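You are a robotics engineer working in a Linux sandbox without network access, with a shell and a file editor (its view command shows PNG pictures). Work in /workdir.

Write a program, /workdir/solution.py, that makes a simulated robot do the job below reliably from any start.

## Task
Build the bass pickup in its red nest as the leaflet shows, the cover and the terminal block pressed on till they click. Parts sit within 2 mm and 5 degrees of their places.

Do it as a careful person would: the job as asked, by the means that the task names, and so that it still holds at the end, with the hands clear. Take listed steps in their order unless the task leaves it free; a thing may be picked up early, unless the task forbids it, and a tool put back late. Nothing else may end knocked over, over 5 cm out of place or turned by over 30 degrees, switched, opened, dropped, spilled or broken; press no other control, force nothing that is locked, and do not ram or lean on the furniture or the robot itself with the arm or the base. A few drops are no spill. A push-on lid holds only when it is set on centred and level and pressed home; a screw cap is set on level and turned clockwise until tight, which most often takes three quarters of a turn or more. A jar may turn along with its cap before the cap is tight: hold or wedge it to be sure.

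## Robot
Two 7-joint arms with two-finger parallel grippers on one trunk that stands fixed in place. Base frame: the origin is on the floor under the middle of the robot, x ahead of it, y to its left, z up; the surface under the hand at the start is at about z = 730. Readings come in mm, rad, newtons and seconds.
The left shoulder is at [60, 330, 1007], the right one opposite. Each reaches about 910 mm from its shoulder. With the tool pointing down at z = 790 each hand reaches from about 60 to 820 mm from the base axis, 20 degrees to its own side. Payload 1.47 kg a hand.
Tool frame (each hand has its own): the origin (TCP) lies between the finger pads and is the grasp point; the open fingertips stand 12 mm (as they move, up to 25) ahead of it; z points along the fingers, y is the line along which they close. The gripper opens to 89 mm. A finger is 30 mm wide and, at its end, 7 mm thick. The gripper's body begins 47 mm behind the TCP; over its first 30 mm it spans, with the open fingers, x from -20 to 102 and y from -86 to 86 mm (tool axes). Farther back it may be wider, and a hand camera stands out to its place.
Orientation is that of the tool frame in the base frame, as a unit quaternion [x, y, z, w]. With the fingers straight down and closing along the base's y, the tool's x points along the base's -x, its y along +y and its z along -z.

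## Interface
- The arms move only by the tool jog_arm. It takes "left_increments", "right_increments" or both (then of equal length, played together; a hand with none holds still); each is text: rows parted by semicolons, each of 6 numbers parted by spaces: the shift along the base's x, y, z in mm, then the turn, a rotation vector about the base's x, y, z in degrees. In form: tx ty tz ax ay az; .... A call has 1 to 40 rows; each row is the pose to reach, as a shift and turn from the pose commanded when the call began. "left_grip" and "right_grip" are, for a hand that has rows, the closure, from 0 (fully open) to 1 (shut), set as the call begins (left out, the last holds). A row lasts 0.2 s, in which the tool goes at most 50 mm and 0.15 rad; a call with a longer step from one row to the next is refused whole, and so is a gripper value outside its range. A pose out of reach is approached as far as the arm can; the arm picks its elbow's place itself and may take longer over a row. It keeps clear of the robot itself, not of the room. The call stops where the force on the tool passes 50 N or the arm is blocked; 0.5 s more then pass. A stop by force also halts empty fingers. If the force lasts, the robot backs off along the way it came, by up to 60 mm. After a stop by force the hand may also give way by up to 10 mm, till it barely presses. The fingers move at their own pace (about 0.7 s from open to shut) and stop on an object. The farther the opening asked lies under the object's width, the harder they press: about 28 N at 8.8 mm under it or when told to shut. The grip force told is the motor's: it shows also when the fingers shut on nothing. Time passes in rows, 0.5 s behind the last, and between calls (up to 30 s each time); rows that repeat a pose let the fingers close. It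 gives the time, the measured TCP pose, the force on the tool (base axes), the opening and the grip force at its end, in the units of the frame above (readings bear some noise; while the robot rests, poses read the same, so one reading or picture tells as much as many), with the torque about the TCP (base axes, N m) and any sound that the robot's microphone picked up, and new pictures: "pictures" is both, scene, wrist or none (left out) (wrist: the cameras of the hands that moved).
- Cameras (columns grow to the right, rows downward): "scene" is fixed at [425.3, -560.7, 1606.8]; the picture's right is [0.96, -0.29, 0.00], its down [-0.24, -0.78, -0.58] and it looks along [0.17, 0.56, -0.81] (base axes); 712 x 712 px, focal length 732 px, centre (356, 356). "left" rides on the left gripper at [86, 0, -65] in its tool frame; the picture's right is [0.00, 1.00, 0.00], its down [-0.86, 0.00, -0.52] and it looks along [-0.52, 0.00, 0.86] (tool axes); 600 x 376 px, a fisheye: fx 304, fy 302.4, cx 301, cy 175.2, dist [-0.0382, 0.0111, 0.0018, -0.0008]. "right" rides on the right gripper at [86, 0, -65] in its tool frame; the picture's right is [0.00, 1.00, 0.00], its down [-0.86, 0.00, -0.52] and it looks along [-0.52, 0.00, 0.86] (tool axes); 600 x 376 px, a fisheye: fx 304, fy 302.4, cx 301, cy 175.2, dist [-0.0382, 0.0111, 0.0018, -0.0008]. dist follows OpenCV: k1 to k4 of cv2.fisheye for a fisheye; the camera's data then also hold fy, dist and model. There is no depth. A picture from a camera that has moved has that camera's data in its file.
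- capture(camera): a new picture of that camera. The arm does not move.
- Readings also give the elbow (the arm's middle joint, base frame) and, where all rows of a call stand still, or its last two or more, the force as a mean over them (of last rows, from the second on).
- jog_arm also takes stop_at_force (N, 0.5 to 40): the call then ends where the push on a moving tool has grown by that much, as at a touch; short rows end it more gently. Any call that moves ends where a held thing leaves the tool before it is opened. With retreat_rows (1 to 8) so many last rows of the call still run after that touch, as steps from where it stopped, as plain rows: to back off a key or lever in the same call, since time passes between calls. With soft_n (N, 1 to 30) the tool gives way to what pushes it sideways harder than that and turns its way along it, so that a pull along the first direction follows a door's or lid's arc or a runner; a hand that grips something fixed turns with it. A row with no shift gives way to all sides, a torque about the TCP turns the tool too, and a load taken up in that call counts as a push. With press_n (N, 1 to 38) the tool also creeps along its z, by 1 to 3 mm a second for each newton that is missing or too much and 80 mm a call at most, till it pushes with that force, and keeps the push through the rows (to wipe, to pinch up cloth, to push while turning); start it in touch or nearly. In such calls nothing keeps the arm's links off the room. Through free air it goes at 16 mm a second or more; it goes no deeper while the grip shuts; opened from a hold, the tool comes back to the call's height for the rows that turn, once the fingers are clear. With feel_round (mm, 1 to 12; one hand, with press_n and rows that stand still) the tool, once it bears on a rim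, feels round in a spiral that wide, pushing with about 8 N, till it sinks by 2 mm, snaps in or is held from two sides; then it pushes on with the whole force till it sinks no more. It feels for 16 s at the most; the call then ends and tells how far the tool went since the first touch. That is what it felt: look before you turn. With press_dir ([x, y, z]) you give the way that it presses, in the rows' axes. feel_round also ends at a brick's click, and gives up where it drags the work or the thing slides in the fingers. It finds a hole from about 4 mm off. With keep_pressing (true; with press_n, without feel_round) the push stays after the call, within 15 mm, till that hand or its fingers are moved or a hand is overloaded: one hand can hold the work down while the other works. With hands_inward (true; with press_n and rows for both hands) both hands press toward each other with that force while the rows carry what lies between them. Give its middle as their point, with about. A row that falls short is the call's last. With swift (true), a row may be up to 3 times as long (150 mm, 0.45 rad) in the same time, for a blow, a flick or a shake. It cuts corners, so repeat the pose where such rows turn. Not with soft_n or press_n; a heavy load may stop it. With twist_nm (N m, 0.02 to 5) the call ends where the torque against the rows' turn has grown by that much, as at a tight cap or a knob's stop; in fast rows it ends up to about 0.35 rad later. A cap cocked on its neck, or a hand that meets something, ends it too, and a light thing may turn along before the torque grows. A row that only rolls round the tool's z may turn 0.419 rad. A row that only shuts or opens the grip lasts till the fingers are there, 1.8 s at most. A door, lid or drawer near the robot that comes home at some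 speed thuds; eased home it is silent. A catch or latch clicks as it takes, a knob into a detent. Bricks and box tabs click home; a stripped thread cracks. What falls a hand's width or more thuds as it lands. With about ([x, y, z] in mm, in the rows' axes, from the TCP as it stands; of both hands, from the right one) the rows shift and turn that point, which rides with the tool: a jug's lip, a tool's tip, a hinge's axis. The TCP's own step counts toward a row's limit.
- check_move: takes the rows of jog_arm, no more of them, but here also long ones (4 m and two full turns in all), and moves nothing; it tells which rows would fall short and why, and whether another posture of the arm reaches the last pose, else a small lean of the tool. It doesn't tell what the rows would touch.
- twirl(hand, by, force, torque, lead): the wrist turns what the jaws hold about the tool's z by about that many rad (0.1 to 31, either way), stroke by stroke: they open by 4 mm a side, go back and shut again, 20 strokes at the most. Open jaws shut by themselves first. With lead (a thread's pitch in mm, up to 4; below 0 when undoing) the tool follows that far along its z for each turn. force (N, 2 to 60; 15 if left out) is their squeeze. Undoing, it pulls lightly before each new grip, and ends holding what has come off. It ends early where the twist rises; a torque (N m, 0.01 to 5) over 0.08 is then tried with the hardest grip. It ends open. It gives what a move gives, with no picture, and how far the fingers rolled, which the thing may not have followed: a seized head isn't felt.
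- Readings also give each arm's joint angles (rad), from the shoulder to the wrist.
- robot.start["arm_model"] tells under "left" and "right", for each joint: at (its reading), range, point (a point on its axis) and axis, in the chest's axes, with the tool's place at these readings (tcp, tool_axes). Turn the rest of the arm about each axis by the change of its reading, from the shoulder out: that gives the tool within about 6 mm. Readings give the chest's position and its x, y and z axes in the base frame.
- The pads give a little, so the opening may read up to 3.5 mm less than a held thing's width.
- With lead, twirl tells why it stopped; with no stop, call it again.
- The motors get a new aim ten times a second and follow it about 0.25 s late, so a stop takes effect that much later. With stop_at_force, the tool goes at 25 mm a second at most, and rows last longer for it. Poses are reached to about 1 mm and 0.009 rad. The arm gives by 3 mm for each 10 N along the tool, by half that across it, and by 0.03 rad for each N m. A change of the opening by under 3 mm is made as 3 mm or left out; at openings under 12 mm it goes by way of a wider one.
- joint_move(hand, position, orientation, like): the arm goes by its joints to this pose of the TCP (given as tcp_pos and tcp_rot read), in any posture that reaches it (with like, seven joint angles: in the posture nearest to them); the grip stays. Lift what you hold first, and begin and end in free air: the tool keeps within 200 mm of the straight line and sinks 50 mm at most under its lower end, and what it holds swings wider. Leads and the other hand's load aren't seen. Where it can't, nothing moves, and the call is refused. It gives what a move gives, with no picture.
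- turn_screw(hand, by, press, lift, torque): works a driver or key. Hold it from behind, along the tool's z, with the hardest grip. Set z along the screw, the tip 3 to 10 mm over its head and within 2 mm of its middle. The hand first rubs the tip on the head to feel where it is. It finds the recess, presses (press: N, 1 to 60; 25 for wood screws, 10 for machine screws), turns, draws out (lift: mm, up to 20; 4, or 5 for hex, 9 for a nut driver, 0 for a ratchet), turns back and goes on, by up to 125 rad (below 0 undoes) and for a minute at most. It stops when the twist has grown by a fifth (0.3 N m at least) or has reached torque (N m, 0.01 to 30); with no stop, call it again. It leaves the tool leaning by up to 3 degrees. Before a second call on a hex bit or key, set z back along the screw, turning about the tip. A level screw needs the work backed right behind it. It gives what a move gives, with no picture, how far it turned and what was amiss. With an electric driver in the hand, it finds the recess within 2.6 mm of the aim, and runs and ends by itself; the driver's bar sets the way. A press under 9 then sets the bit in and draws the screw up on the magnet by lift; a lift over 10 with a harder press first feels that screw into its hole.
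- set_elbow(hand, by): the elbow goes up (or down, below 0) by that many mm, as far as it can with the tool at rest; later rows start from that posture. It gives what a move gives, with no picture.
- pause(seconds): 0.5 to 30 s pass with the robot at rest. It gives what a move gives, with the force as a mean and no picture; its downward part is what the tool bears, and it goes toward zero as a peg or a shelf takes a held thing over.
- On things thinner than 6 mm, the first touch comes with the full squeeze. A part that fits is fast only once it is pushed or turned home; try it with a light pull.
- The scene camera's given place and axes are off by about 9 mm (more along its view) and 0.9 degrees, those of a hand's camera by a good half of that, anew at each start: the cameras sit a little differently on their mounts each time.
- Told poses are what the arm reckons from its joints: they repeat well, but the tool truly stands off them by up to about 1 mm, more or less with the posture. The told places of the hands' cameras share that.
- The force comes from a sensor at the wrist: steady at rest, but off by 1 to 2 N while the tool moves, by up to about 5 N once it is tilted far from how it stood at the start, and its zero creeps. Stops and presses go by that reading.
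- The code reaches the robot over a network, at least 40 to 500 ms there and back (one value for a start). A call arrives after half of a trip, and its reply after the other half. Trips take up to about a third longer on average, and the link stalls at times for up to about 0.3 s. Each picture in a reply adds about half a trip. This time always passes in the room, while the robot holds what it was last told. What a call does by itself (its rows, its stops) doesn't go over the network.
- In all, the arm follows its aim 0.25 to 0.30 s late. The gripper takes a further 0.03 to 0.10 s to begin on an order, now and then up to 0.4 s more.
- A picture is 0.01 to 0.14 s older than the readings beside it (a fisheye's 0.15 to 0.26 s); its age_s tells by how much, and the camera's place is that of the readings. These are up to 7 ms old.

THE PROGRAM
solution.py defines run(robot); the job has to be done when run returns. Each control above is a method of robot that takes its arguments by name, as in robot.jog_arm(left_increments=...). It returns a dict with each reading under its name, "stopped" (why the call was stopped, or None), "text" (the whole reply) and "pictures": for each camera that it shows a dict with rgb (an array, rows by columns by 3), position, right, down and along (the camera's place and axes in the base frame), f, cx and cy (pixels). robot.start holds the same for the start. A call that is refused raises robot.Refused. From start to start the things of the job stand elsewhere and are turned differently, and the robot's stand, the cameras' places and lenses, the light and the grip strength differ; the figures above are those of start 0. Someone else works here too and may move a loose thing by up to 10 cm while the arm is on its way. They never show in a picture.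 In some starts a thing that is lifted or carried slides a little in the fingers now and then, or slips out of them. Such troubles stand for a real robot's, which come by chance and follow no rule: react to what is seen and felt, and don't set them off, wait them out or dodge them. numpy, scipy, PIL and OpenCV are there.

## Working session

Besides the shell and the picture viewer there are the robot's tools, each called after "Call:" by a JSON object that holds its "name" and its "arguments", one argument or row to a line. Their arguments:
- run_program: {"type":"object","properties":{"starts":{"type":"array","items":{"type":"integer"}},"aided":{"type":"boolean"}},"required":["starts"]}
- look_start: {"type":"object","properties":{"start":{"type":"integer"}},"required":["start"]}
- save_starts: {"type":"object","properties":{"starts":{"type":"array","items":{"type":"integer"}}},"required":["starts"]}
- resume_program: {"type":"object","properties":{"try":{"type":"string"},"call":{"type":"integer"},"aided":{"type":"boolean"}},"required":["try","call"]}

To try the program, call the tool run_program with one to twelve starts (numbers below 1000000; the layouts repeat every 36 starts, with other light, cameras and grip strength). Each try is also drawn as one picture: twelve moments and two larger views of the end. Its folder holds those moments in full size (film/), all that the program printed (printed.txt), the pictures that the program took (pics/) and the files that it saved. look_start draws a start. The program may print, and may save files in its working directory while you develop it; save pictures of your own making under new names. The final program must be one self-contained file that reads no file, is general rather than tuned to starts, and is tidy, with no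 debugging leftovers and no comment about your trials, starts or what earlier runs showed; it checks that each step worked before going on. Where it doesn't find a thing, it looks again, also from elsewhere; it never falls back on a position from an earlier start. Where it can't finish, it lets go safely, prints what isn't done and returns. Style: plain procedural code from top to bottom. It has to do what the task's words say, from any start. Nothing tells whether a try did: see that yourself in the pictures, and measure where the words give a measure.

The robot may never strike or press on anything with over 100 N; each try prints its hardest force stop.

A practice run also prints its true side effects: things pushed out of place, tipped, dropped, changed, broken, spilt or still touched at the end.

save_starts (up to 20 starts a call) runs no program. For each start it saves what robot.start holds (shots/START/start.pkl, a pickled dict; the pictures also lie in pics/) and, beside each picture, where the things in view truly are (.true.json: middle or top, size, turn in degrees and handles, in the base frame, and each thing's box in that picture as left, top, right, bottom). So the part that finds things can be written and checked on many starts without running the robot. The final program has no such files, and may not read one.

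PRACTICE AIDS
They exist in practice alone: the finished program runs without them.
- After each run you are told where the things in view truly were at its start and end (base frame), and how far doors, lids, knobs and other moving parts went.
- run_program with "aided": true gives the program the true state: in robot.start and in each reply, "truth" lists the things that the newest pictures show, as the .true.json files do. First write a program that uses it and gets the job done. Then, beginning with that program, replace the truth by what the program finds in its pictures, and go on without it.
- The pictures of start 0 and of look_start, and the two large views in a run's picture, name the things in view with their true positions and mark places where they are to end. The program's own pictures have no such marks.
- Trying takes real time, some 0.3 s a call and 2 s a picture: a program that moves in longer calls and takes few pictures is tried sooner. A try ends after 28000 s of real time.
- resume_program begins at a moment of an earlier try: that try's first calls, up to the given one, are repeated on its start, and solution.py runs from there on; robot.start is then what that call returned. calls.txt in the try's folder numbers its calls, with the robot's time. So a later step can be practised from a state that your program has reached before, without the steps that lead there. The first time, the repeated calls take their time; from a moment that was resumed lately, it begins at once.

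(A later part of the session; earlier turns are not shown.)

```bash
cd /workdir && sed -n 1,330p src/d_vision.py
```

```text
# ---------------------------------------------------------------- colours

# log(red / green) and log(blue / green), counted from those of the mat
COLOURS = {"mat": (0, 0), "wood": (0.57, -0.33), "grey": (0.43, -0.01), "green": (-0.07, -0.35),
           "cream": (0.47, -0.17), "orange": (0.95, -0.52), "red": (1.38, -0.14)}
USUAL_SHARE = {"baseplate": 0.5, "spacer": 0.55, "magnet": 0.55, "cream": 0.85, "black": 0.55,
               "pole": 0.5, "cover": 0.65, "block": 0.6}
COLOUR_OF = {"baseplate": "green", "spacer": "wood", "magnet": "grey", "cream": "cream orange",
             "black": "grey orange", "pole": "grey", "cover": "grey", "block": "orange"}


def chroma(rgb):
    logs = np.log(cv2.GaussianBlur(rgb.astype(np.float32), (0, 0), 0.7) + 8)
    return logs[..., [0, 2]] - logs[..., 1:2]


def mat_tint(views):
    """The mat's colour as this camera sees it."""
    values = np.concatenate([chroma(view["rgb"])[::3, ::3].reshape(-1, 2) for view in views])
    tint = np.array([-0.42, 0.0])
    for radius in (0.25, 0.15, 0.1):
        tint = np.median(values[np.linalg.norm(values - tint, axis=1) < radius], 0)
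    return tint


def colour_map(view, colours):
    """For each pixel, how surely it has one of these colours."""
    if "colours" not in view:
        values = chroma(view["rgb"]) - arms[view["hand"]]["tint"].astype(np.float32)
        misses = np.array([np.sum((values - np.float32(centre)) ** 2, -1) for centre in COLOURS.values()])
        weights = np.exp((misses.min(0) - misses) / (2 * 0.07 ** 2))
        view["colours"] = dict(zip(COLOURS, np.uint8(255 * weights / weights.sum(0))))
    maps, names = view["colours"], colours.split()
    kindred = np.float32(0.6 * (names[0] in ("wood", "grey"))) * maps["cream"]
    return sum((maps[name] for name in names), kindred) / np.float32(255)


# ---------------------------------------------------------------- fitting edge models to pictures

def view_tool(view):
    return frame(arms[view["hand"]]["offset"]) @ view["told"]


def camera(view):
    return view_tool(view) @ arms[view["hand"]]["mount"]


def finger_shadows(width, grow=1.5):
    """Boxes, in the tool's frame, for what of the gripper can hide a thing from its camera."""
    tip = fingertip(width)
    boxes = [box(0, 0, -90, -55, 60, 150)]
    for s in (1, -1):
        boxes += [box(0, s * (width / 2 + 3.8 + grow / 2), tip - 18, tip + grow, 30 + 2 * grow, 7.6 + 2 * grow),
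                  box(0, s * (width / 2 + 6.3 + grow / 2), tip - 42, tip - 15, 30 + 2 * grow, 12.6 + 2 * grow),
                  box(0, s * (width / 2 + 16), tip - 90, tip - 38, 40, 46)]
    return boxes


def finger_edges(width):
    tip, half = fingertip(width), width / 2
    return np.vstack([piece for s in (1, -1) for piece in (
        edge((15, s * (half + 7.6), tip - 15), (15, s * (half + 7.6), tip - 4), X, X, 1),
        edge((13.5, s * (half + 2.5), tip), (13.5, s * (half + 5.2), tip), X, X, 0.4),
        edge((-10, s * half, tip - 1.8), (10, s * half, tip - 1.8), X, X, 1.5),
        edge((-14.75, s * half, tip - 20), (-14.75, s * half, tip - 6), X, X, 1.5))])


def edge_places(model, pose):
    """Places and directions of a model's samples, for a pose in the camera's frame."""
    points, tangents = carry(pose, model[:, :3]), model[:, 3:6] @ pose[:3, :3].T
    return points + model[:, 12:] * unit(np.cross(tangents, points)), tangents


def in_picture(view, points):
    pixels = to_pixels(view, points)
    height, width = view["rgb"].shape[:2]
    return ((pixels > 4) & (pixels < (width - 5, height - 5))).all(-1) & (unit(points)[..., 2] > 0.53)


def visible_edges(view, model, pose, boxes, outline=False):
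    """The samples that show in a view; with outline, only those on the thing's silhouette."""
    points, _ = edge_places(model, pose)
    facing = np.sum(model[:, 6:12].reshape(-1, 2, 3) @ pose[:3, :3].T * -unit(points)[:, None], -1)
    shown = (facing.max(1) > 0.05) & in_picture(view, points) & ~hidden(np.zeros(3), points, boxes)
    return model[shown & (facing.min(1) < 0.1)] if outline else model[shown]


def edge_normals(view, model, pose):
    """The samples' pixels, and the unit normals of their edges there, pointing out of the thing."""
    points, tangents = edge_places(model, pose)
    pixels = to_pixels(view, points)
    along = unit(to_pixels(view, points + 0.1 * tangents) - pixels)
    normals = np.stack([-along[:, 1], along[:, 0]], 1)
    outward = (model[:, 6:9] + model[:, 9:12]) @ pose[:3, :3].T + points - carry(pose, model[:, :3])
    signs = np.sum((to_pixels(view, points + 0.1 * outward) - pixels) * normals, 1)
    return pixels, np.where(signs[:, None] < 0, -normals, normals)


def seek_edges(view, model, pose, reach, colour):
    """Where the picture's edge lies nearest to each sample: pixels, normals and weights.

    With a colour, the edge sought is where that colour ends."""
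    pixels, normals = edge_normals(view, model, pose)
    steps = np.arange(-reach - 2.5, reach + 2.51, 0.5)
    sideways = np.arange(-1.5, 1.6)[:, None] * (normals[:, None, ::-1] * (1, -1))
    grid = (pixels[:, None] + steps[:, None] * normals[:, None])[:, :, None] + sideways[:, None]
    profile = sample(view["light"] if colour is None else colour_map(view, colour), grid).mean(2)
    slope = 2 * ndimage.gaussian_filter1d(profile, 1.3, axis=1, order=1, mode="nearest")
    if colour is None:
        slope = np.linalg.norm(slope, axis=2)
        strength = 116 * slope / (profile.mean(2) + 0.004) ** 0.55
    else:
        slope = np.maximum(-slope, 0)
        strength = 70 * slope
    peaks = (slope >= np.roll(slope, -1, 1)) & (slope > np.roll(slope, 1, 1)) & (np.abs(steps) <= reach + 0.25)
    merit = np.where(peaks, strength / (strength + 10) * np.exp(-(steps / reach) ** 2), 0)
    rows, best = np.arange(len(model)), np.clip(merit.argmax(1), 1, len(steps) - 2)
    before, at, after = (slope[rows, best + k] for k in (-1, 0, 1))
    found = steps[best] + 0.5 * np.clip(0.5 * (before - after) / (before - 2 * at + after - 1e-12), -0.5, 0.5)
    power = np.where(merit.max(1) > 0, strength[rows, best] ** 2, 0)
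    return pixels + found[:, None] * normals, normals, power / (power + 36)


def solve(scene, spread, reaches, colour=None, start=None):
    """The numbers that lay a scene's models on their pictures' edges, and the share of edges met.

    scene(numbers) lists (view, model, pose, hiding boxes), the last two in the camera's frame.
    Each number is expected within its spread of zero."""
    spread = np.asarray(spread, float)
    numbers, free = np.zeros(len(spread)) if start is None else start.copy(), np.flatnonzero(spread)
    for reach in reaches:
        items = scene(numbers)
        models = [visible_edges(view, model, pose, boxes, colour is not None) for view, model, pose, boxes in items]
        if sum(map(len, models)) < 8:
            return numbers, 0.0
        found = [seek_edges(item[0], model, item[2], reach, colour) for item, model in zip(items, models)]
        targets, normals, weights = (np.concatenate(parts) for parts in zip(*found))
        trials = [numbers] + [numbers + 1e-3 * np.eye(len(spread))[k] for k in free]
        pixels = np.array([np.concatenate([to_pixels(item[0], edge_places(model, item[2])[0])
                                           for item, model in zip(scene(trial), models)]) for trial in trials])
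        misses = np.sum((pixels - targets) * normals, -1)
        slopes, step = (misses[1:] - misses[0]).T / 1e-3, np.zeros(len(free))
        for k in range(8):
            trust = weights / (1 + ((misses[0] + slopes @ step) / max(0.3, 0.6 * reach / (1 + k))) ** 2)
            step = -np.linalg.solve(slopes.T @ (slopes * trust[:, None]) + np.diag(spread[free] ** -2.0),
                                    slopes.T @ (trust * misses[0]) + numbers[free] / spread[free] ** 2)
        numbers[free] += step
    return numbers, float(np.mean(weights * np.exp(-((misses[0] + slopes @ step) / 0.8) ** 2)))


def fit(views, model, pose, spread, reaches=(3, 2, 1.5), colour=None, hiders=(), start=None):
    """A model's pose, refined on pictures within the spread (mm, degrees, own axes), and the share of edges met."""
    backs = [inverse(camera(view)) for view in views]
    boxes = [moved(back @ view_tool(view), finger_shadows(view["width"])) + moved(back, hiders)
             for view, back in zip(views, backs)]
    if start is not None:
        step = inverse(pose) @ start
        start = np.r_[step[:3, 3], turn_between(frame(), step)]

    def scene(six):
        trial = pose @ nudge(six)
        return [(view, model, back @ trial, hiding) for view, back, hiding in zip(views, backs, boxes)]

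    numbers, share = solve(scene, spread, reaches, colour, start)
    return pose @ nudge(numbers), share


# ---------------------------------------------------------------- searching the bench by colour

def level_grid(region, level, step):
    """Points over a region (x from, x to, y from, y to)."""
    xs, ys = np.meshgrid(np.arange(*region[:2], step), np.arange(*region[2:], step), indexing="ij")
    return np.stack([xs, ys, np.full(xs.shape, level)], -1).astype(np.float32)


def open_pixels(view, known):
    """For each pixel, whether it shows something else than the fingers and the known boxes."""
    clear = np.zeros(view["rgb"].shape[:2], np.uint8)
    cv2.circle(clear, (int(view["cx"]), int(view["cy"])), int(view["fx"]), 1, -1)
    clear[[0, 1, -2, -1]] = clear[:, [0, 1, -2, -1]] = 0
    boxes = moved(view_tool(view), finger_shadows(view["width"], 2.0)) + list(known)
    for centre, half in moved(inverse(camera(view)), boxes):
        for outline in to_pixels(view, carry(centre, CUBE_FACES * half)):
            cv2.fillPoly(clear, [outline.round().astype(np.int32)], 0)
    return clear.astype(np.float32)


def plan_view(views, colour, grid, known=()):
    """The share of a colour at each point of a grid, over all views, and how well each point is seen."""
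    total, seen = np.zeros(grid.shape[:2], np.float32), np.zeros(grid.shape[:2], np.float32)
    for view in views:
        back = inverse(camera(view)).astype(np.float32)
        points = np.float32(grid) @ back[:3, :3].T + back[:3, 3]
        clear = open_pixels(view, known)
        both = sample(np.dstack([clear, clear * colour_map(view, colour)]), to_pixels(view, points))
        weight = (300 * float(camera(view)[2, 3] - grid[0, 0, 2]) / np.einsum("ijk,ijk->ij", points, points)) ** 2
        seen += weight * both[..., 0]
        total += weight * both[..., 1]
    return total / (seen + 1e-3), seen


def stencil(length, width, yaw, step):
    """A kernel that rewards a colour inside a footprint, and counts it against the bands around it."""
    radius = int((np.hypot(length, width) / 2 + 12) / step)
    xs, ys = np.mgrid[-radius:radius + 1, -radius:radius + 1] * step
    along, across = np.abs(carry(turn(Z, -yaw), np.stack([xs, ys, 0 * xs], -1))[..., :2]).transpose(2, 0, 1)
    if length == width:
        along = across = np.hypot(xs, ys)
    gap = 2.0 + 0.06 * width
    beyond, beside = along - length / 2, across - width / 2
    inside = (beyond <= -1) & (beside <= -1)
    sides = (beside > gap) & (beside <= gap + 4) & ((length == width) | (beyond < 0))
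    ends = (beyond > gap) & (beyond <= gap + 4) & ((length == width) | (beside < 0))
    return np.float32(inside / inside.sum() - 0.7 * sides / sides.sum() - 0.6 * ends / ends.sum())


def match(views, colour, footprint, grid, count=1, known=(), allowed=True):
    """The best places on a grid for a footprint of that colour: a list of (score, frame)."""
    length, width = footprint
    share, _ = plan_view(views, colour, grid, known)
    best, yaws = np.full(share.shape, -9, np.float32), np.zeros(share.shape, np.float32)
    for yaw in [0] if length == width else np.arange(0, 180, 7.5 if length > 3 * width else 15):
        score = cv2.filter2D(share, -1, stencil(length, width, yaw, grid[1, 0, 0] - grid[0, 0, 0]),
                             borderType=cv2.BORDER_CONSTANT)
        yaws[score > best] = yaw
        best = np.maximum(best, score)
    best, found = np.where(allowed, best, -9), []
    for _ in range(count):
        i, j = np.unravel_index(best.argmax(), best.shape)
        found.append((float(best[i, j]), frame(grid[i, j]) @ turn(Z, yaws[i, j])))
        near = np.s_[max(i - 80, 0):i + 80, max(j - 80, 0):j + 80]
        local = np.abs(carry(inverse(found[-1][1]), grid[near]))
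        best[near][(local[..., 0] < 0.5 * length + 6) & (local[..., 1] < 0.5 * width + 6)] = -9
    return found


# ---------------------------------------------------------------- the cameras, the nest and its surroundings

WORK, TABLE = (310, 960, -640, 620), 730.0


def rough_nest(views):
    score, pose = match(views, "red", (176, 90), level_grid(WORK, TABLE + MAT_HEIGHT + NEST_HEIGHT, 3.0))[0]
    return pose if score > 0.5 else None


def rough_mount(views):
    """The shift of a camera on its mount that lays the open fingers' edges on those in its pictures."""
    shade = np.mean([np.log(view["light"].mean(2) + 0.01) for view in views], 0)
    contrast = np.hypot(*np.gradient(cv2.GaussianBlur(shade, (0, 0), 1.2)))
    across, along = np.arange(-13.5, 14, 0.75), np.arange(-24, 25, 1.5)
    shifts = np.array(list(product(across, across, along)), np.float32)
    points = np.float32(carry(inverse(MOUNT), finger_edges(views[0]["width"])[::3, :3]))
    return shifts[np.sqrt(sample(contrast, to_pixels(views[0], points - shifts[:, None]))).mean(1).argmax()]


def calibrate(hand, views, nest):
    """Fit a camera's mount to its own fingers and to the nest in its last two views. Returns the nest and the share met."""
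    def unpack(numbers):
        return MOUNT @ nudge(numbers[:6]), nest @ nudge(np.r_[numbers[6:9], 0, 0, numbers[9]])

    def scene(numbers, model):
        mount, pose = unpack(numbers)
        back = inverse(mount)
        items = [(view, model, back @ inverse(view["told"]) @ pose, moved(back, finger_shadows(view["width"], 4)))
                 for view in views]
        return items + [(view, finger_edges(view["width"]), back, []) for view in views if model is not body]

    body = np.vstack([rim(0, 0, -1.9, 176, 90, 6, step=4), rim(0, 0, -NEST_HEIGHT, 176, 90, 6, face=-Z, step=4)])
    numbers, views = np.r_[rough_mount(views), np.zeros(7)], views[-2:]
    numbers, _ = solve(lambda trial: scene(trial, body), [0, 0, 0, 0, 0, 0, 9, 9, 0, 4], (16, 12, 8, 5, 3), "red", numbers)
    arms[hand]["mount"], nest = unpack(numbers)
    label = level_grid((66, 84, -43, -36), 0, 1.0)
    nest = min([nest, nest @ turn(Z, 180)], key=lambda pose: plan_view(views, "red", carry(pose, label))[0].mean())
    nest = nest @ shift(2)
    starts = [np.r_[numbers[:6], x, y, 0, 0] for x, y in ((0, 0), (2, 0), (-2, 0), (0, 2), (0, -2))]
    numbers, share = max((solve(lambda trial: scene(trial, EDGES["nest"]), [4, 4, 7, 0.6, 0.6, 0.6, 9, 9, 3, 4],
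                                (4, 4, 3, 3, 2, 1.5, 1.5), start=start) for start in starts), key=lambda result: result[1])
    arms[hand]["mount"], nest = unpack(numbers)
    return nest, share


def rectangle_box(points, low, high, grow):
    (x, y), (length, width), yaw = cv2.minAreaRect(points[:, :2].astype(np.float32))
    return shift(x, y, (low + high) / 2) @ turn(Z, yaw), np.array([length + grow, width + grow, high - low]) / 2


def patches(mask, least):
    """The connected patches of a mask with at least that many points, the largest first."""
    _, labels, stats, _ = cv2.connectedComponentsWithStats(mask.astype(np.uint8))
    areas = stats[1:, cv2.CC_STAT_AREA]
    return [labels == k + 1 for k in np.argsort(-areas) if areas[k] >= least]


def on_mat(points, margin=0.0):
    centre, half = bench["mat"]
    return (np.abs(carry(inverse(centre), points))[..., :2] < half[:2] - margin).all(-1)


def floor_under(points):
    return bench["nest"][2, 3] - NEST_HEIGHT - MAT_HEIGHT * ~on_mat(points)


def bare_around(points):
    """How far (mm) the mat was seen to be bare around points."""
    return sample(bench["bare"], (points[..., 1::-1] - (WORK[2], WORK[0])) / 2)


def map_bench(views):
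    """Find the mat, its bare places and the leaflet that stands on it."""
    level = bench["nest"][2, 3] - NEST_HEIGHT
    grid = level_grid(WORK, level, 2.0)
    share, seen = plan_view(views, "mat", grid)
    mat = grid[patches(ndimage.binary_opening(share > 0.5, iterations=2), 1)[0]]
    bench["mat"] = rectangle_box(mat, level - MAT_HEIGHT, level, 4)
    bench["floors"] = [box(650, 0, level - 200, level - MAT_HEIGHT, 1400, 2400), rectangle_box(mat, level - MAT_HEIGHT, level, 11)]
    bench["bare"] = np.float32(2 * ndimage.distance_transform_edt(share > 0.6))
    bench["leaflet"], bench["racks"] = [], []
    behind = (share < 0.5) & (seen > 0.02) & (grid[..., 0] > bench["nest"][0, 3] + 70) & on_mat(grid)
    for sheet in patches(cv2.morphologyEx(behind.astype(np.uint8), cv2.MORPH_OPEN, np.ones((45, 45))), 1)[:1]:
        foot = grid[sheet][grid[sheet][:, 0] < grid[sheet][:, 0].min() + 25]
        bench["leaflet"].append((shift(foot[:, 0].min() - 2, (foot[:, 1].max() + foot[:, 1].min()) / 2, level)
                                 @ turn(Y, 30) @ shift(60, 0, 170), np.array([60, np.ptp(foot[:, 1]) / 2 + 4, 170])))


def map_racks(views):
    """Find the low wooden racks and rests on the mat."""
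    level = bench["nest"][2, 3] - NEST_HEIGHT
```

```bash
cd /workdir && sed -n 331,640p src/d_vision.py
```

```text
    grid = level_grid(WORK, level + REST_HEIGHT, 2.0)
    share, _ = plan_view(views, "wood", grid, known_boxes(1.5))
    wood = ndimage.binary_closing((share > 0.45) & on_mat(grid, 25), iterations=2)
    bench["racks"] = [rectangle_box(grid[patch], level, level + REST_HEIGHT, 4) for patch in patches(wood, 8)]


# ---------------------------------------------------------------- finding the parts

def known_boxes(grow, but=None, with_nest=True):
    """Boxes for the leaflet, the nest and the larger parts, except the part at that pose."""
    boxes = bench["leaflet"] + (assembly() if with_nest else [])
    for kind in loose.keys() - {"pole"}:
        boxes += [solid for pose in others(kind, but) for solid in moved(pose, SOLIDS[kind])]
    return moved(frame(), boxes, grow)


def around(pose, reach):
    x, y = pose[:2, 3]
    return x - reach, min(x + reach, WORK[1]), y - reach, y + reach


def look_alikes(kind, but=None):
    """Boxes for the known things on and around the nest that could be mistaken for a part."""
    colours = set(COLOUR_OF[kind].split())
    boxes = moved(bench["nest"], SOLIDS["nest"][1:] + [box(75, -39.5, 0, 0.2, 22, 8)], 1.0) if "grey" in colours else []
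    for name in fitted:
        if colours & set(COLOUR_OF[kind_of(name)].split()):
            boxes += moved(pose_in_nest(name), SOLIDS[kind_of(name)], 1.0)
    return boxes + known_boxes(2.5, but, False)


def floors_for(kind, on_nest):
    """What a part may lie on: its height, and a test for places over it."""
    long, nest = SIZE[kind][0] > 70, bench["nest"]
    mat = nest[2, 3] - NEST_HEIGHT

    def over_nest(grid, margin=0):
        return (np.abs(carry(inverse(nest), grid) + 2 * X)[..., :2] < (88 + margin, 45 + margin)).all(-1)

    floors = [(mat, lambda grid: on_mat(grid, -60 if long else -5) & ~over_nest(grid))]
    if kind in ("spacer", "magnet"):
        floors.append((mat + REST_HEIGHT, on_mat))
    else:
        floors.append((mat - MAT_HEIGHT, lambda grid: ~on_mat(grid, -40 if long else 1)))
    if on_nest:
        tops = {0} | {round((inverse(nest) @ pose_in_nest(name))[2, 3] + SIZE[kind_of(name)][2] / 2) for name in fitted}
        floors += [(nest[2, 3] + top, lambda grid: over_nest(grid, 6)) for top in tops]
    return floors


def candidates(views, kind, region, count, but=None, on_nest=False):
    """Rough poses, with their scores and the best first, at which the views may show a part."""
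    length, width, height = SIZE[kind]
    ways = {"pole": [(0, (9, 9), 22), (90, (22, 7), 7)], "block": [(90, (15, 22), 12)]}.get(
        kind, [(0, (length, width), height)])
    found, kept, known = [], [], look_alikes(kind, but) if on_nest else known_boxes(2.5, but)
    for (floor, over), (roll, footprint, top) in product(floors_for(kind, on_nest), ways):
        grid = level_grid(region, floor + top, 2.5 if length > 70 else 1.5)
        allowed = over(grid)
        for score, pose in match(views, COLOUR_OF[kind], footprint, grid, count, known, allowed) if allowed.any() else ():
            found.append((score, pose @ shift(z=half_height(kind, turn(Y, roll)) - top) @ turn(Y, roll)))
    for score, pose in sorted(found, key=lambda item: -item[0]):
        if all(np.linalg.norm((pose - other)[:2, 3]) > (20 if roll_of(pose) else 13) for _, other in kept):
            kept.append((score, pose))
    return kept[:count]


def upright_spread(pose, sideways, up, tip, spin):
    """Spreads for a fit, in the axes of a part as it lies."""
    axes = np.abs(lying(pose)[:3, :3]).round()
    return np.r_[(sideways, sideways, up) @ axes, (tip, tip, spin) @ axes]


def slid_to(view, pose, level):
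    """The pose at another height that a view shows at the same place."""
    way = pose[:3, 3] - camera(view)[:3, 3]
    return frame(way * (level - pose[2, 3]) / way[2]) @ pose


def laid_flat(view, kind, pose):
    """The pose that a view shows at the same place, lying flat on the table, the mat or a rest, whichever is nearest."""
    rest, sizes = resting(kind, pose)
    flat = frame(pose[:3, 3]) @ turn(Z, heading(rest[:3, 1]) - 90) @ lying(pose)
    levels = bench["nest"][2, 3] - NEST_HEIGHT + sizes[2] / 2 + np.array([-MAT_HEIGHT, 0, REST_HEIGHT])
    return slid_to(view, flat, levels[np.abs(levels - pose[2, 3]).argmin()])


def face_marks(view, pose, side):
    """How grey (screws) and how dark (socket) the middle of the block's upper (1) or lower (-1) face looks."""
    ys = np.arange(-8, 8.1, 0.5)
    strips = np.array([[(x, y, 7.5 * side) for y in ys] for x in (0, -4.6, 4.6)])
    pixels = to_pixels(view, carry(inverse(camera(view)) @ pose, strips))
    redness, light = sample(chroma(view["rgb"])[..., 0], pixels), sample(view["light"][..., 0], pixels)
    grey = np.median(redness[1:]) - np.percentile(redness[0], 25)
    dark = 1 - np.median(light[0]) / np.median(light[1:])
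    return grey, dark


def refine_block(views, rough, outlined, edged):
    """Tell a standing block from a lying one by its upper face, and a lying one's screws from its socket."""
    view, (x, y, _) = views[0], rough[:3, 3]
    floors = {float(floor_under(np.array([x + dx, y + dy, 0]))) for dx in (-12, 12) for dy in (-12, 12)}
    fits = {}
    for roll in (0, 90):
        ways = [slid_to(view, frame(rough[:3, 3]) @ turn(Z, heading(rough[:3, 1]) + spin) @ turn(Y, roll),
                        floor + half_height("block", turn(Y, roll))) for floor in floors for spin in (0, 45, 90, 135)]
        fits[roll] = max((edged(way, outlined(way, 0.5, 0), 0.7, 0.3) for way in ways), key=lambda result: result[1])
    grey, dark = face_marks(view, fits[0][0], 1)
    if fits[0][1] > 0.7 * fits[90][1] and (grey > 0.2 or dark > 0.5):
        return fits[0][0] @ turn(Y, 0 if grey > 0.2 and dark < 0.75 else 180), fits[0][1]
    pose, share = fits[90]
    toward = unit(camera(view)[:3, 3] - pose[:3, 3]) @ pose[:3, 2]
    screws = face_marks(view, pose, np.sign(toward))[0] > 0.08 if abs(toward) > 0.42 else None
    backward = pose[:3, 2] @ rough[:3, 2] < 0 if screws is None else screws != (toward > 0)
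    return (pose @ turn(X, 180) if backward else pose), share


def carve(views, kind, rough):
    """A frame along the body that all views show in a slim part's colour near a rough pose, or None."""
    length, width, _ = SIZE[kind]
    reach, step = np.array([length / 2 + 25, width / 2 + 20, 32]), 1.5 if length < 70 else 2.0
    grid = np.stack(np.meshgrid(*[np.arange(-half, half, step) for half in reach], indexing="ij"), -1)
    points = carry(rough, grid.reshape(-1, 3))
    votes, solids = np.zeros(len(points)), moved(frame(), assembly()[:1] + known_boxes(0, None, False), -1)
    for view in views:
        clear = open_pixels(view, look_alikes(kind))
        pixels = to_pixels(view, carry(inverse(camera(view)), points))
        shown = (sample(clear, pixels) > 0.9) & ~hidden(camera(view)[:3, 3], points, solids)
        votes += shown * np.where(sample(colour_map(view, COLOUR_OF[kind]), pixels) > 0.4, 1, -9)
    labels, count = ndimage.label(votes.reshape(grid.shape[:3]) >= 2)
    if not count:
        return None
    body = points[labels.ravel() == 1 + np.bincount(labels.ravel())[1:].argmax()]
    axis = rough[:3, 0]
    for _ in range(3):
        along = (body - body.mean(0)) @ axis
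        axis = unit(along @ (body - body.mean(0)))
    middle = body.mean(0) + axis * np.mean(np.percentile(along, (1, 99)))
    return frame(middle) @ turn(Z, heading(axis)) @ turn(Y, -np.degrees(np.arcsin(axis[2])))


def refine_tumbled(views, kind, rough, hiders):
    """The pose of a slim part that may lean, or lie on its side, and the share of its edges met."""
    body = carve(views, kind, rough)
    if body is None:
        return rough, 0.0
    spread, banks = [5, 3, 3, 15, 5, 5], range(-30, 31 if kind == "spacer" else 121, 30)
    starts = [fit(views, OUTLINES[kind], body @ shift(along) @ turn(X, bank), spread, (6, 4, 3, 2), COLOUR_OF[kind], hiders)[0]
              for bank in banks for along in (0, -7, 7)]
    pose, share = max((fit(views, EDGES[kind], start, spread, (3, 2, 1.5, 1.5), None, hiders) for start in starts),
                      key=lambda result: result[1])
    return max((pose @ turn(X, bank) for bank in range(0, 360, 90 if kind == "spacer" else 180)), key=lambda way: way[2, 2]), share


def refine(views, kind, rough, but=None, fallen=False):
    """The pose of a loose part from a rough one, and the share of its edges that the views bear out.

    A small part, or one on its side, keeps about its height and its slope unless it may have fallen."""
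    hiders = [solid for solid in known_boxes(0, but) if np.linalg.norm(solid[0][:3, 3] - rough[:3, 3]) < 170]
    views = sorted(views, key=lambda view: np.linalg.norm(camera(view)[:3, 3] - rough[:3, 3]))
    views = [view for view in views if in_picture(view, carry(inverse(camera(view)), rough[:3, 3]))][:3] or views[:1]
    scale = 300 / np.linalg.norm(camera(views[0])[:3, 3] - rough[:3, 3])
    disc = kind == "pole" and not roll_of(rough)

    def outlined(pose, up, tip):
        reaches = [max(reach * scale, 2.5) for reach in (7, 5, 3, 2, 1)[0 if SIZE[kind][0] > 70 else 1:]]
        return fit(views, OUTLINES["disc" if disc else kind], pose, upright_spread(pose, 5, up, tip, 0 if disc else 15),
                   reaches, COLOUR_OF[kind], hiders)[0]

    def edged(pose, start, up, tip):
        return fit(views, OUTLINES["disc"] if disc else EDGES[kind], pose,
                   upright_spread(pose, 4, up, tip, 0 if disc else 15), (max(1.2 * scale, 3), 3, 2, 1.5, 1.5),
                   None, hiders, start)

    if kind == "block":
        return refine_block(views, rough, outlined, edged)
    if fallen and is_slim(kind):
        pose, share = refine_tumbled(views, kind, rough, moved(frame(), hiders, -0.7))
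    elif SIZE[kind][0] < 70 or on_side(rough):
        pose, share = edged(rough, outlined(rough, 5 * fallen, 0), 5 * fallen, 0)
        if not fallen:
            return pose, share
    else:
        level, free = outlined(rough, 0, 0), outlined(rough, 6, 5)
        half = free @ nudge(np.r_[0, 0, 0, turn_between(frame(), inverse(free) @ level) / 2])
        flips = [frame(), turn(Z, 180)] if kind == "baseplate" else [frame()]
        starts = (level, free, half, outlined(slid_to(views[0], level, level[2, 3] + 10), 6, 5))
        pose, _ = max((edged(rough @ flip, start @ flip, 6, 8) for start in starts for flip in flips),
                      key=lambda result: result[1])
        pose, share = edged(pose, None, 6, 8)
    flat, flat_share = edged(laid_flat(views[0], kind, pose), None, 0, 0)
    return (flat if flat_share > 0.77 * share and abs(flat[2, 3] - pose[2, 3]) < 3.5 else pose), share


def colour_share(view, kind, pose):
    """How much of a part's upper face shows its colour."""
    rest, (length, width, height) = resting(kind, pose)
    spots = np.stack(np.meshgrid(*[np.linspace(-0.3, 0.3, 7) * side for side in (length, width)], [height / 2]), -1)
    points = carry(inverse(camera(view)) @ rest, spots.reshape(-1, 3))
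    return float(np.mean(sample(colour_map(view, COLOUR_OF[kind]), to_pixels(view, points)) * in_picture(view, points)))


def judge(views, kind, rough, but=None, fallen=False):
    """How well views bear out a part near a rough pose (about 1 if they do), and its refined pose."""
    pose, share = refine(views, kind, rough, but, fallen)
    return share * min(max(colour_share(view, kind, pose) for view in views) / 0.4, 1) / USUAL_SHARE[kind], pose


def is_new(kind, pose, but=None):
    """Whether a pose is apart from those of the loose parts of its kind that are known already."""
    return all(np.linalg.norm((pose - other)[:2, 3]) > (15 if roll_of(pose) or roll_of(other) else 9)
               for other in others(kind, but))


def examine(view, kind, guess):
    """The pose of a part that is thought to lie at a guess, from one close view; None if it doesn't show."""
    results = [judge([view], kind, guess, guess)]
    if results[0][0] < 0.85:
        results += [judge([view], kind, pose, guess)
                    for score, pose in candidates([view], kind, around(guess, 130), 3 if kind == "pole" else 1, guess)
                    if score > 0.3 and is_new(kind, pose, guess)]
    merit, pose = max(results, key=lambda result: result[0])
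    return pose if merit > 0.55 else None


def map_poles(views, region, least):
    """Add the poles that the views show in a region to the list of loose ones."""
    poles = loose.setdefault("pole", [])
    wanted = sum(kind_of(name) == "pole" for name in SEATS if name not in fitted)
    for score, pose in candidates(views, "pole", region, wanted) if wanted else ():
        if score > least and all(np.linalg.norm((pose - other)[:2, 3]) > (20 if roll_of(pose) or roll_of(other) else 13)
                                 for other in poles):
            poles.append(pose)


def map_parts(views):
    """Find all the parts that are not in yet, the most telling ones first."""
    loose.clear()
    for kind in ("baseplate", "block", "cream", "cover", "magnet", "spacer", "black"):
        wanted = sum(kind_of(name) == kind for name in SEATS if name not in fitted)
        found = [pose for score, pose in candidates(views, kind, WORK, wanted) if score > 0.25] if wanted else []
        loose[kind] = [refine(views, kind, pose)[0] for pose in found]
    map_racks(views)
    map_poles(views, WORK, 0.45)


# ---------------------------------------------------------------- the held part and its seat

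def sight_assembly(view, hiders):
    """What a view adds to the known place of the nest and all in it, as a frame to put in front of their poses."""
    pieces = [EDGES["nest"]]
    for name in fitted:
        if kind_of(name) != "pole":
            pose, model = inverse(bench["nest"]) @ pose_in_nest(name), EDGES[kind_of(name)].copy()
            model[:, :3] = carry(pose, model[:, :3])
            model[:, 3:12] = (model[:, 3:12].reshape(-1, 3) @ pose[:3, :3].T).reshape(-1, 9)
            pieces.append(model)
    nest, share = fit([view], np.vstack(pieces), bench["nest"], [2, 2, 2, 0.4, 0.4, 0.6], (7, 5, 3, 2, 1.5),
                      hiders=hiders + moved(frame(), assembly(), -0.4))
    return nest @ inverse(bench["nest"]), share


def sight_seat(view, name, hiders):
    """A part's seat as a view shows it, measured on the part that guides it."""
    mend, _ = sight_assembly(view, hiders)
    if name == "baseplate":
        return mend @ seat_of(name)
    guide = "baseplate" if kind_of(name) != "pole" else "cream bobbin" if SEATS[name][1, 3] > 0 else "black bobbin"
    pose, _ = fit([view], EDGES[kind_of(guide)], mend @ pose_in_nest(guide), [0.3, 0.3, 0.2, 0.05, 0.05, 0.2], (2, 1.5, 1.5),
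                  hiders=hiders + moved(mend, assembly(), -0.4))
    return pose @ (SEATS[name] if guide == "baseplate" else inverse(SEATS[guide]) @ SEATS[name])


def sight_held(view, kind, grasped):
    """A held part's pose in the tool's frame, and the share of its edges met. It may have slid since it was grasped."""
    spread = {"pole": [2, 0.4, 0.5, 0.2, 0.5, 0], "block": [1, 0.4, 0.7, 0.2, 0.5, 1]}.get(
        kind, [2, 0.4, 1.5, 0.7, 1.5, 1] if SIZE[kind][0] > 70 else [1, 0.4, 1, 1, 0.5, 1])
    pads = shift(z=fingertip(view["width"]) - 3)

    def slid(x, z, angle):
        prior = view_tool(view) @ pads @ shift(x, 0, z) @ turn(Y, angle) @ inverse(pads) @ grasped
        pose, share = fit([view], EDGES[kind], prior, spread, (6, 4, 3, 2, 1.5, 1.5))
        return inverse(view_tool(view)) @ pose, share

    pose, share = slid(0, 0, 0)
    if SIZE[kind][0] > 30 and share < 0.8 * USUAL_SHARE[kind]:
        steps = product(range(-12, 13, 3), (-2, 0, 2), range(-12, 13, 4))
        far, far_share = max((slid(*step) for step in steps), key=lambda result: result[1])
        if far_share > share + 0.3 * USUAL_SHARE[kind]:
            return far, far_share
    return pose, share


def sight_fitted(view, name):
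    """Where a part that has been let go stands, in its seat's frame, and the share of its edges met."""
    kind = kind_of(name)
    seat = sight_seat(view, name, moved(seat_of(name), SOLIDS[kind], 1.0))
    hiders = moved(seat @ inverse(seat_of(name)), assembly(), -0.4)
    model, spread = (OUTLINES["disc"], [0.3, 0.3, 5, 0, 0, 0]) if kind == "pole" else (EDGES[kind], [0.7, 0.7, 4, 1, 3, 1])
    pose, share = max((fit([view], model, seat, spread, (4, 3, 2, 1.5, 1.5), None, hiders, raised(seat, height))
                       for height in np.arange(0, ENTRY[kind] + 1, 2.0)), key=lambda result: result[1])
    return inverse(seat) @ pose, share * min(colour_share(view, kind, pose) / 0.4, 1)
```

```bash
cd /workdir && cat src/e_planning.py
```

```text
# ---------------------------------------------------------------- planning a move

# How far the fingertips may reach down a part's side, the deepest first.
DEPTHS = {"baseplate": (4.2,), "spacer": (2.8, 4.5), "magnet": (2.8, 4.5), "cream": (10, 7, 4.5),
          "black": (10, 7, 4.5), "pole": (8.2, 12, 16), "cover": (14, 9), "block": (10.5, 8.5, 6.5),
          "pair of pins": (11,)}
SEAT_TILTS = (0, 7, 14, 20, 26, 33, -7, -14)
TILTS = SEAT_TILTS + (40, 46, -20, -27)
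FLIP_TILTS = (48, 52, 56, -22, -26, -30, -34)
TOPPLING = 52    # tipped about its length by this much, a slim part falls onto its face when it is let go


def may_fall_short(kind):
    """How far short of their depth the floor may stop the fingertips."""
    return 2.4 if kind == "baseplate" else 0.8


def snug_opening(width):
    return max(width + 4.5, 12.5)


def grasps(kind, pose, tilts, crosswise=False):
    """The ways to hold a part that lies as in this pose: costs, tool frames in the part's frame, and its width.

    A positive tilt leans the hand so that its camera rises."""
    rest = inverse(lying(pose)) @ turn(Z, 90 * crosswise)
    length, width, height = np.abs(rest[:3, :3].T) @ SIZE[kind]
    face = np.stack(np.meshgrid(np.arange(0.5 - length / 2, length / 2), [0],
                                np.arange(0.25 - height / 2, height / 2, 0.5)), -1).reshape(-1, 3)
    if kind == "pole":
        face = face[np.abs(face[:, 2 if roll_of(pose) else 0]) < 1.3]
    offsets = np.arange(-16, 17, 8) if length > 30 else np.arange(-8, 9, 4) if length < 10 else np.arange(-14, 15, 2)
    found = []
    for tilt in tilts:
        slope = abs(np.sin(np.radians(tilt)))
        for depth in (d for d in DEPTHS[kind] if d < height):
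            anchor = min(15, 0.4 * depth / max(slope, 1e-3))
            for offset in offsets:
                hold = (shift(offset, 0, height / 2 - depth + anchor * slope) @ turn(Y, tilt) @ DOWN
                        @ shift(np.sign(tilt) * (15 - anchor), 0, -fingertip(width)))
                on_pad = carry(inverse(hold), face)
                on_pad = (np.abs(on_pad[:, 0]) < 15) & (on_pad[:, 2] < fingertip(width))
                if on_pad.sum() >= 16:
                    cost = (60 / on_pad.sum() + abs(face[on_pad, 0].mean()) / 6 + abs(offset) / 20
                            + (tilt / 12) ** 2 * (1 if tilt > 0 else 2))
                    found += [(cost, rest @ hold), (cost, rest @ turn(Z, 180) @ hold)]
    return np.array([cost for cost, _ in found]), np.array([hold for _, hold in found]), width


def take_cost(hand, takes):
    """Strain, turning from where the hand is, and a penalty near grasps that have failed."""
    def angle_from(other):
        return np.degrees(np.arccos(np.clip((np.sum(takes[..., :3, :3] * other[:3, :3], (-1, -2)) - 1) / 2, -1, 1)))

    cost = np.maximum(strain(hand, takes), strain(hand, raised(takes, 40)))
    cost = cost + angle_from(tool(hand)) / 200 + (0 if hand == session.get("hand") else 0.6)
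    for failed in session["failed"]:
        near = np.linalg.norm(takes[..., :3, 3] - failed[:3, 3], axis=-1) + angle_from(failed)
        cost = cost + 6 * np.exp(-near / 8)
    return cost


def best_move(kind, pose, ways, goals, goal_costs, slide, skew=0):
    """The cheapest way for one hand to take a part and let it go at most `slide` above one of the goals.

    With a skew, the jaws come down at that angle to the part and turn it as they shut."""
    costs, holds, width = ways
    rest, squared = obstacles(but=pose), pose @ turn(Z, skew)
    best = {"cost": np.inf}
    if not len(goals) or (skew and lift_needed(raised(squared, 2)[None], SOLIDS[kind], rest[2:])[0] > 0):
        return best
    wide = width / np.cos(np.radians(skew)) + 36 * abs(np.tan(np.radians(skew))) + 10
    openings = (min(wide, FULL_OPEN),) * 2 if skew else (wide, snug_opening(width))
    spins = spins_of(kind)[:12] if kind == "pole" and not roll_of(pose) else np.array([frame()])
    takes = (squared @ spins)[None] @ holds[:, None]
    take_costs = np.array([take_cost(hand, takes) for hand in HANDS]) + costs[:, None] + abs(skew) / 5
    bounds = take_costs.min(2)
    for h, g in zip(*np.unravel_index(np.argsort(bounds, axis=None), bounds.shape)):
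        if bounds[h, g] + goal_costs.min() >= best["cost"]:
            break
        puts = goals @ holds[g]
        put_costs = goal_costs + np.maximum(strain(HANDS[h], puts), strain(HANDS[h], raised(puts, 25)))
        if bounds[h, g] + put_costs.min() >= best["cost"]:
            continue
        lifts = np.array([lift_needed(takes[g], hand_boxes(width, opening), rest[2:]) for opening in openings])
        short = np.maximum(lift_needed(takes[g], hand_boxes(width, width + 2), bench["floors"]) + 0.4, 0)
        options = np.where((lifts < -0.4) & (short <= may_fall_short(kind)),
                           take_costs[h, g] + 2 * short + [[0], [2]], np.inf)
        o, s = np.unravel_index(options.argmin(), options.shape)
        keep = np.flatnonzero(options[o, s] + put_costs < best["cost"])
        if not len(keep):
            continue
        drops = np.maximum(lift_needed(puts[keep], hand_boxes(width, snug_opening(width)), rest) + 0.4, 0)
        totals = np.where(drops <= slide, options[o, s] + put_costs[keep] + drops * 2 / (slide + 1), np.inf)
        k = totals.argmin()
        if totals[k] < best["cost"]:
            best = {"cost": totals[k], "hand": HANDS[h], "take": takes[g, s], "grasp": holds[g], "width": width,
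                    "up": resting(kind, pose)[0][:3, 2], "opening": openings[o], "goal": goals[keep[k]], "drop": drops[k],
                    "seat": False}
    return best


def seat_of(name):
    return (bench["nest"] if name == "baseplate" else pose_in_nest("baseplate")) @ SEATS[name]


def free_spots(name, pose, roll):
    """Poses on the bare mat, with their costs, from which the next move of a part with this roll is easy."""
    kind = kind_of(name)
    level = bench["nest"][2, 3] - NEST_HEIGHT
    rest = obstacles(but=pose)
    points = level_grid((420, 720, -320, 321), level + 4, 10.0).reshape(-1, 3)
    room = np.minimum(gap_to(points, rest[2:]), bare_around(points))
    awkward = np.maximum(45 - room, 0) / 10 + np.hypot(points[:, 0] - 520, points[:, 1] / 2) / 80
    chosen = []
    for k in np.argsort(np.where(room > 20, awkward, np.inf))[:np.sum(room > 20)]:
        if len(chosen) < 40 and all(np.linalg.norm(points[k] - points[j]) > 28 for j in chosen):
            chosen.append(k)
    rolled = turn(Y, roll)
    goals = np.array([shift(*points[k, :2], level + half_height(kind, rolled)) @ turn(Z, yaw) @ rolled
                      for k in chosen for yaw in range(0, 360, 30)]).reshape(-1, 4, 4)
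    seat = seat_of(name)
    hands = HANDS if roll else [min(HANDS, key=lambda hand: np.linalg.norm(to_shoulder(hand, seat @ DOWN)))]
    hold_costs, holds, width = grasps(kind, rolled, (52,) if roll else (0,))
    onward = np.full(len(goals), np.inf)
    for hold in [hold for hold in holds[np.argsort(hold_costs)] if (turn(Y, max(roll - 90, 0)) @ hold)[2, 2] < 0][:2]:
        clear = lift_needed(goals @ hold, hand_boxes(width, width + 14), rest) < 0
        onward = np.minimum(onward, np.where(clear, np.min([strain(hand, goals @ hold) for hand in hands], 0), np.inf))
    corners = corners_of(kind) @ goals[:, :3, :3].transpose(0, 2, 1) + goals[:, None, :3, 3]
    free = (bare_around(corners).min(1) > 2) & (lift_needed(goals, moved(frame(), SOLIDS[kind][:1], 5), rest[2:]) < 0)
    costs = np.repeat(awkward[chosen], 12) + onward + np.where(free, 0, np.inf)
    return goals[np.isfinite(costs)], costs[np.isfinite(costs)]


def plan_from(name, pose):
    """The next move for a part: to its seat if a hand can do that well, else to a better pose on the mat."""
    kind, roll = kind_of(name), roll_of(pose)
    if on_side(pose):
        goals, costs = free_spots(name, pose, 0)
        banked = goals @ turn(X, TOPPLING * np.sign(pose[2, 1]))
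        banked[:, 2, 3] += [half_height(kind, goal) - SIZE[kind][2] / 2 for goal in banked]
        onward = best_move(kind, pose, grasps(kind, pose, SEAT_TILTS), banked, costs, 2.0)
        return onward if np.isfinite(onward["cost"]) else None
    if roll:
        goals, costs = free_spots(name, pose, roll - 90)
        short = goals @ turn(Y, 12 if kind == "block" else 7)
        short[:, 2, 3] += 1.0
        onward = best_move(kind, pose, grasps(kind, pose, FLIP_TILTS), np.concatenate([goals, short]),
                           np.r_[costs, costs + 2], 3.0 if kind == "block" else 1.5)
        if np.isfinite(onward["cost"]):
            return onward
    else:
        seats = seat_of(name) @ spins_of(kind)
        onward = best_move(kind, pose, grasps(kind, pose, SEAT_TILTS), seats, np.zeros(len(seats)), SLIDE[kind])
        onward["seat"] = True
        if onward["cost"] < 10:
            return onward
    usual, (goals, costs) = grasps(kind, pose, TILTS), free_spots(name, pose, roll)
    moves = [best_move(kind, pose, usual, goals, costs + 3, 1.0), onward]
    if min(move["cost"] for move in moves) > 15:
        if kind in ("block", "spacer", "magnet"):
            moves.append(best_move(kind, pose, grasps(kind, pose, TILTS, True), goals, costs + 3, 1.0))
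        if kind == "baseplate":
            hold_costs, holds, width = grasps("pair of pins", pose, TILTS)
            moves += [best_move(kind, pose, (hold_costs, shift(MIDDLE + end, 0, 10) @ holds, width), goals, costs + 3, 1.0)
                      for end in (PIN, -PIN)]
        if is_slim(kind):
            moves += [best_move(kind, pose, usual, goals, costs + 3, 1.0, skew) for skew in (-15, 15, -30, 30, -45, 45)]
    move = min(moves, key=lambda move: move["cost"])
    return move if np.isfinite(move["cost"]) else None


def plan(name, pose):
    """The next move for a part, or None. The jaws can square a slim part that is tipped about its length."""
    kind = kind_of(name)
    rest, _ = resting(kind, pose)
    bank = np.degrees(np.arctan2(rest[2, 1], rest[2, 2]))
    ways = [pose] if not is_slim(kind) or (kind != "spacer" and abs(bank) > 15) else []
    ways += [pose @ turn(X, -bank)] if is_slim(kind) else []
    return next(filter(None, (plan_from(name, way) for way in ways)), None)


def plan_aside(name, move, held, origin):
    """A pose on the mat at which a hand can let go of the part that it holds; at worst, the one that it came from."""
    goals, costs = free_spots(name, None, 0)
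    goals, costs = np.concatenate([goals, [origin]]), np.r_[costs, 30]
    puts = goals @ inverse(held)
    drops = lift_needed(puts, hand_boxes(move["width"], move["width"] + 12), obstacles())
    return goals[np.argmin(costs + np.minimum(strain(move["hand"], puts), 99) + 10 * np.maximum(drops, 0))]


def plan_drag(kind, pose):
    """A hand, a frame for its shut fingertips on a part, and a level shift that brings the part into the clear."""
    rest = obstacles(but=pose)[2:]
    _, holds, width = grasps(kind, pose, (0,))
    ways = []
    for angle, length in product(range(0, 360, 20), (20, 35, 50, 80)):
        way = length * turn(Z, angle)[:3, 0]
        path = np.array([frame(way * part) @ pose for part in (0.25, 0.5, 0.75, 1)])
        bumps = lift_needed(path, moved(frame(), SOLIDS[kind][:1], -1), rest)
        cramped = lift_needed(path[-1] @ holds[:1], hand_boxes(width, min(width + 40, FULL_OPEN)), rest)
        falls = on_mat(pose[:3, 3]) and not on_mat(path[-1][:3, 3], 25)
        ways.append((np.maximum(np.r_[bumps, cramped], 0).sum() + 20 * falls + length / 15 + way[0] / 40, way))
    way = min(ways, key=lambda choice: choice[0])[1]
    rested, sizes = resting(kind, pose)
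    spots = [carry(rested, sizes * (part, 0, 0.5)) for part in (0, -0.15, 0.15)]
    presses = [(3 * k + tilt / 5, frame(spot) @ turn(Z, yaw) @ turn(Y, tilt) @ DOWN @ shift(15 * np.sign(tilt), 0, -fingertip(0)))
               for k, spot in enumerate(spots) for tilt in (0, 12, 24, 36) for yaw in range(0, 360, 15)]
    costs, presses = map(np.array, zip(*presses))
    blocked = np.maximum(lift_needed(presses, hand_boxes(0, 0), rest + moved(pose, SOLIDS[kind][1:], 1.0)),
                         lift_needed(frame(way) @ presses, hand_boxes(0, 0), rest))
    costs = np.array([take_cost(hand, presses) + strain(hand, frame(way) @ presses) + costs + 10 * np.maximum(blocked, 0)
                      for hand in HANDS])
    h, p = np.unravel_index(costs.argmin(), costs.shape)
    return (HANDS[h], presses[p], way) if np.isfinite(costs[h, p]) else None
```

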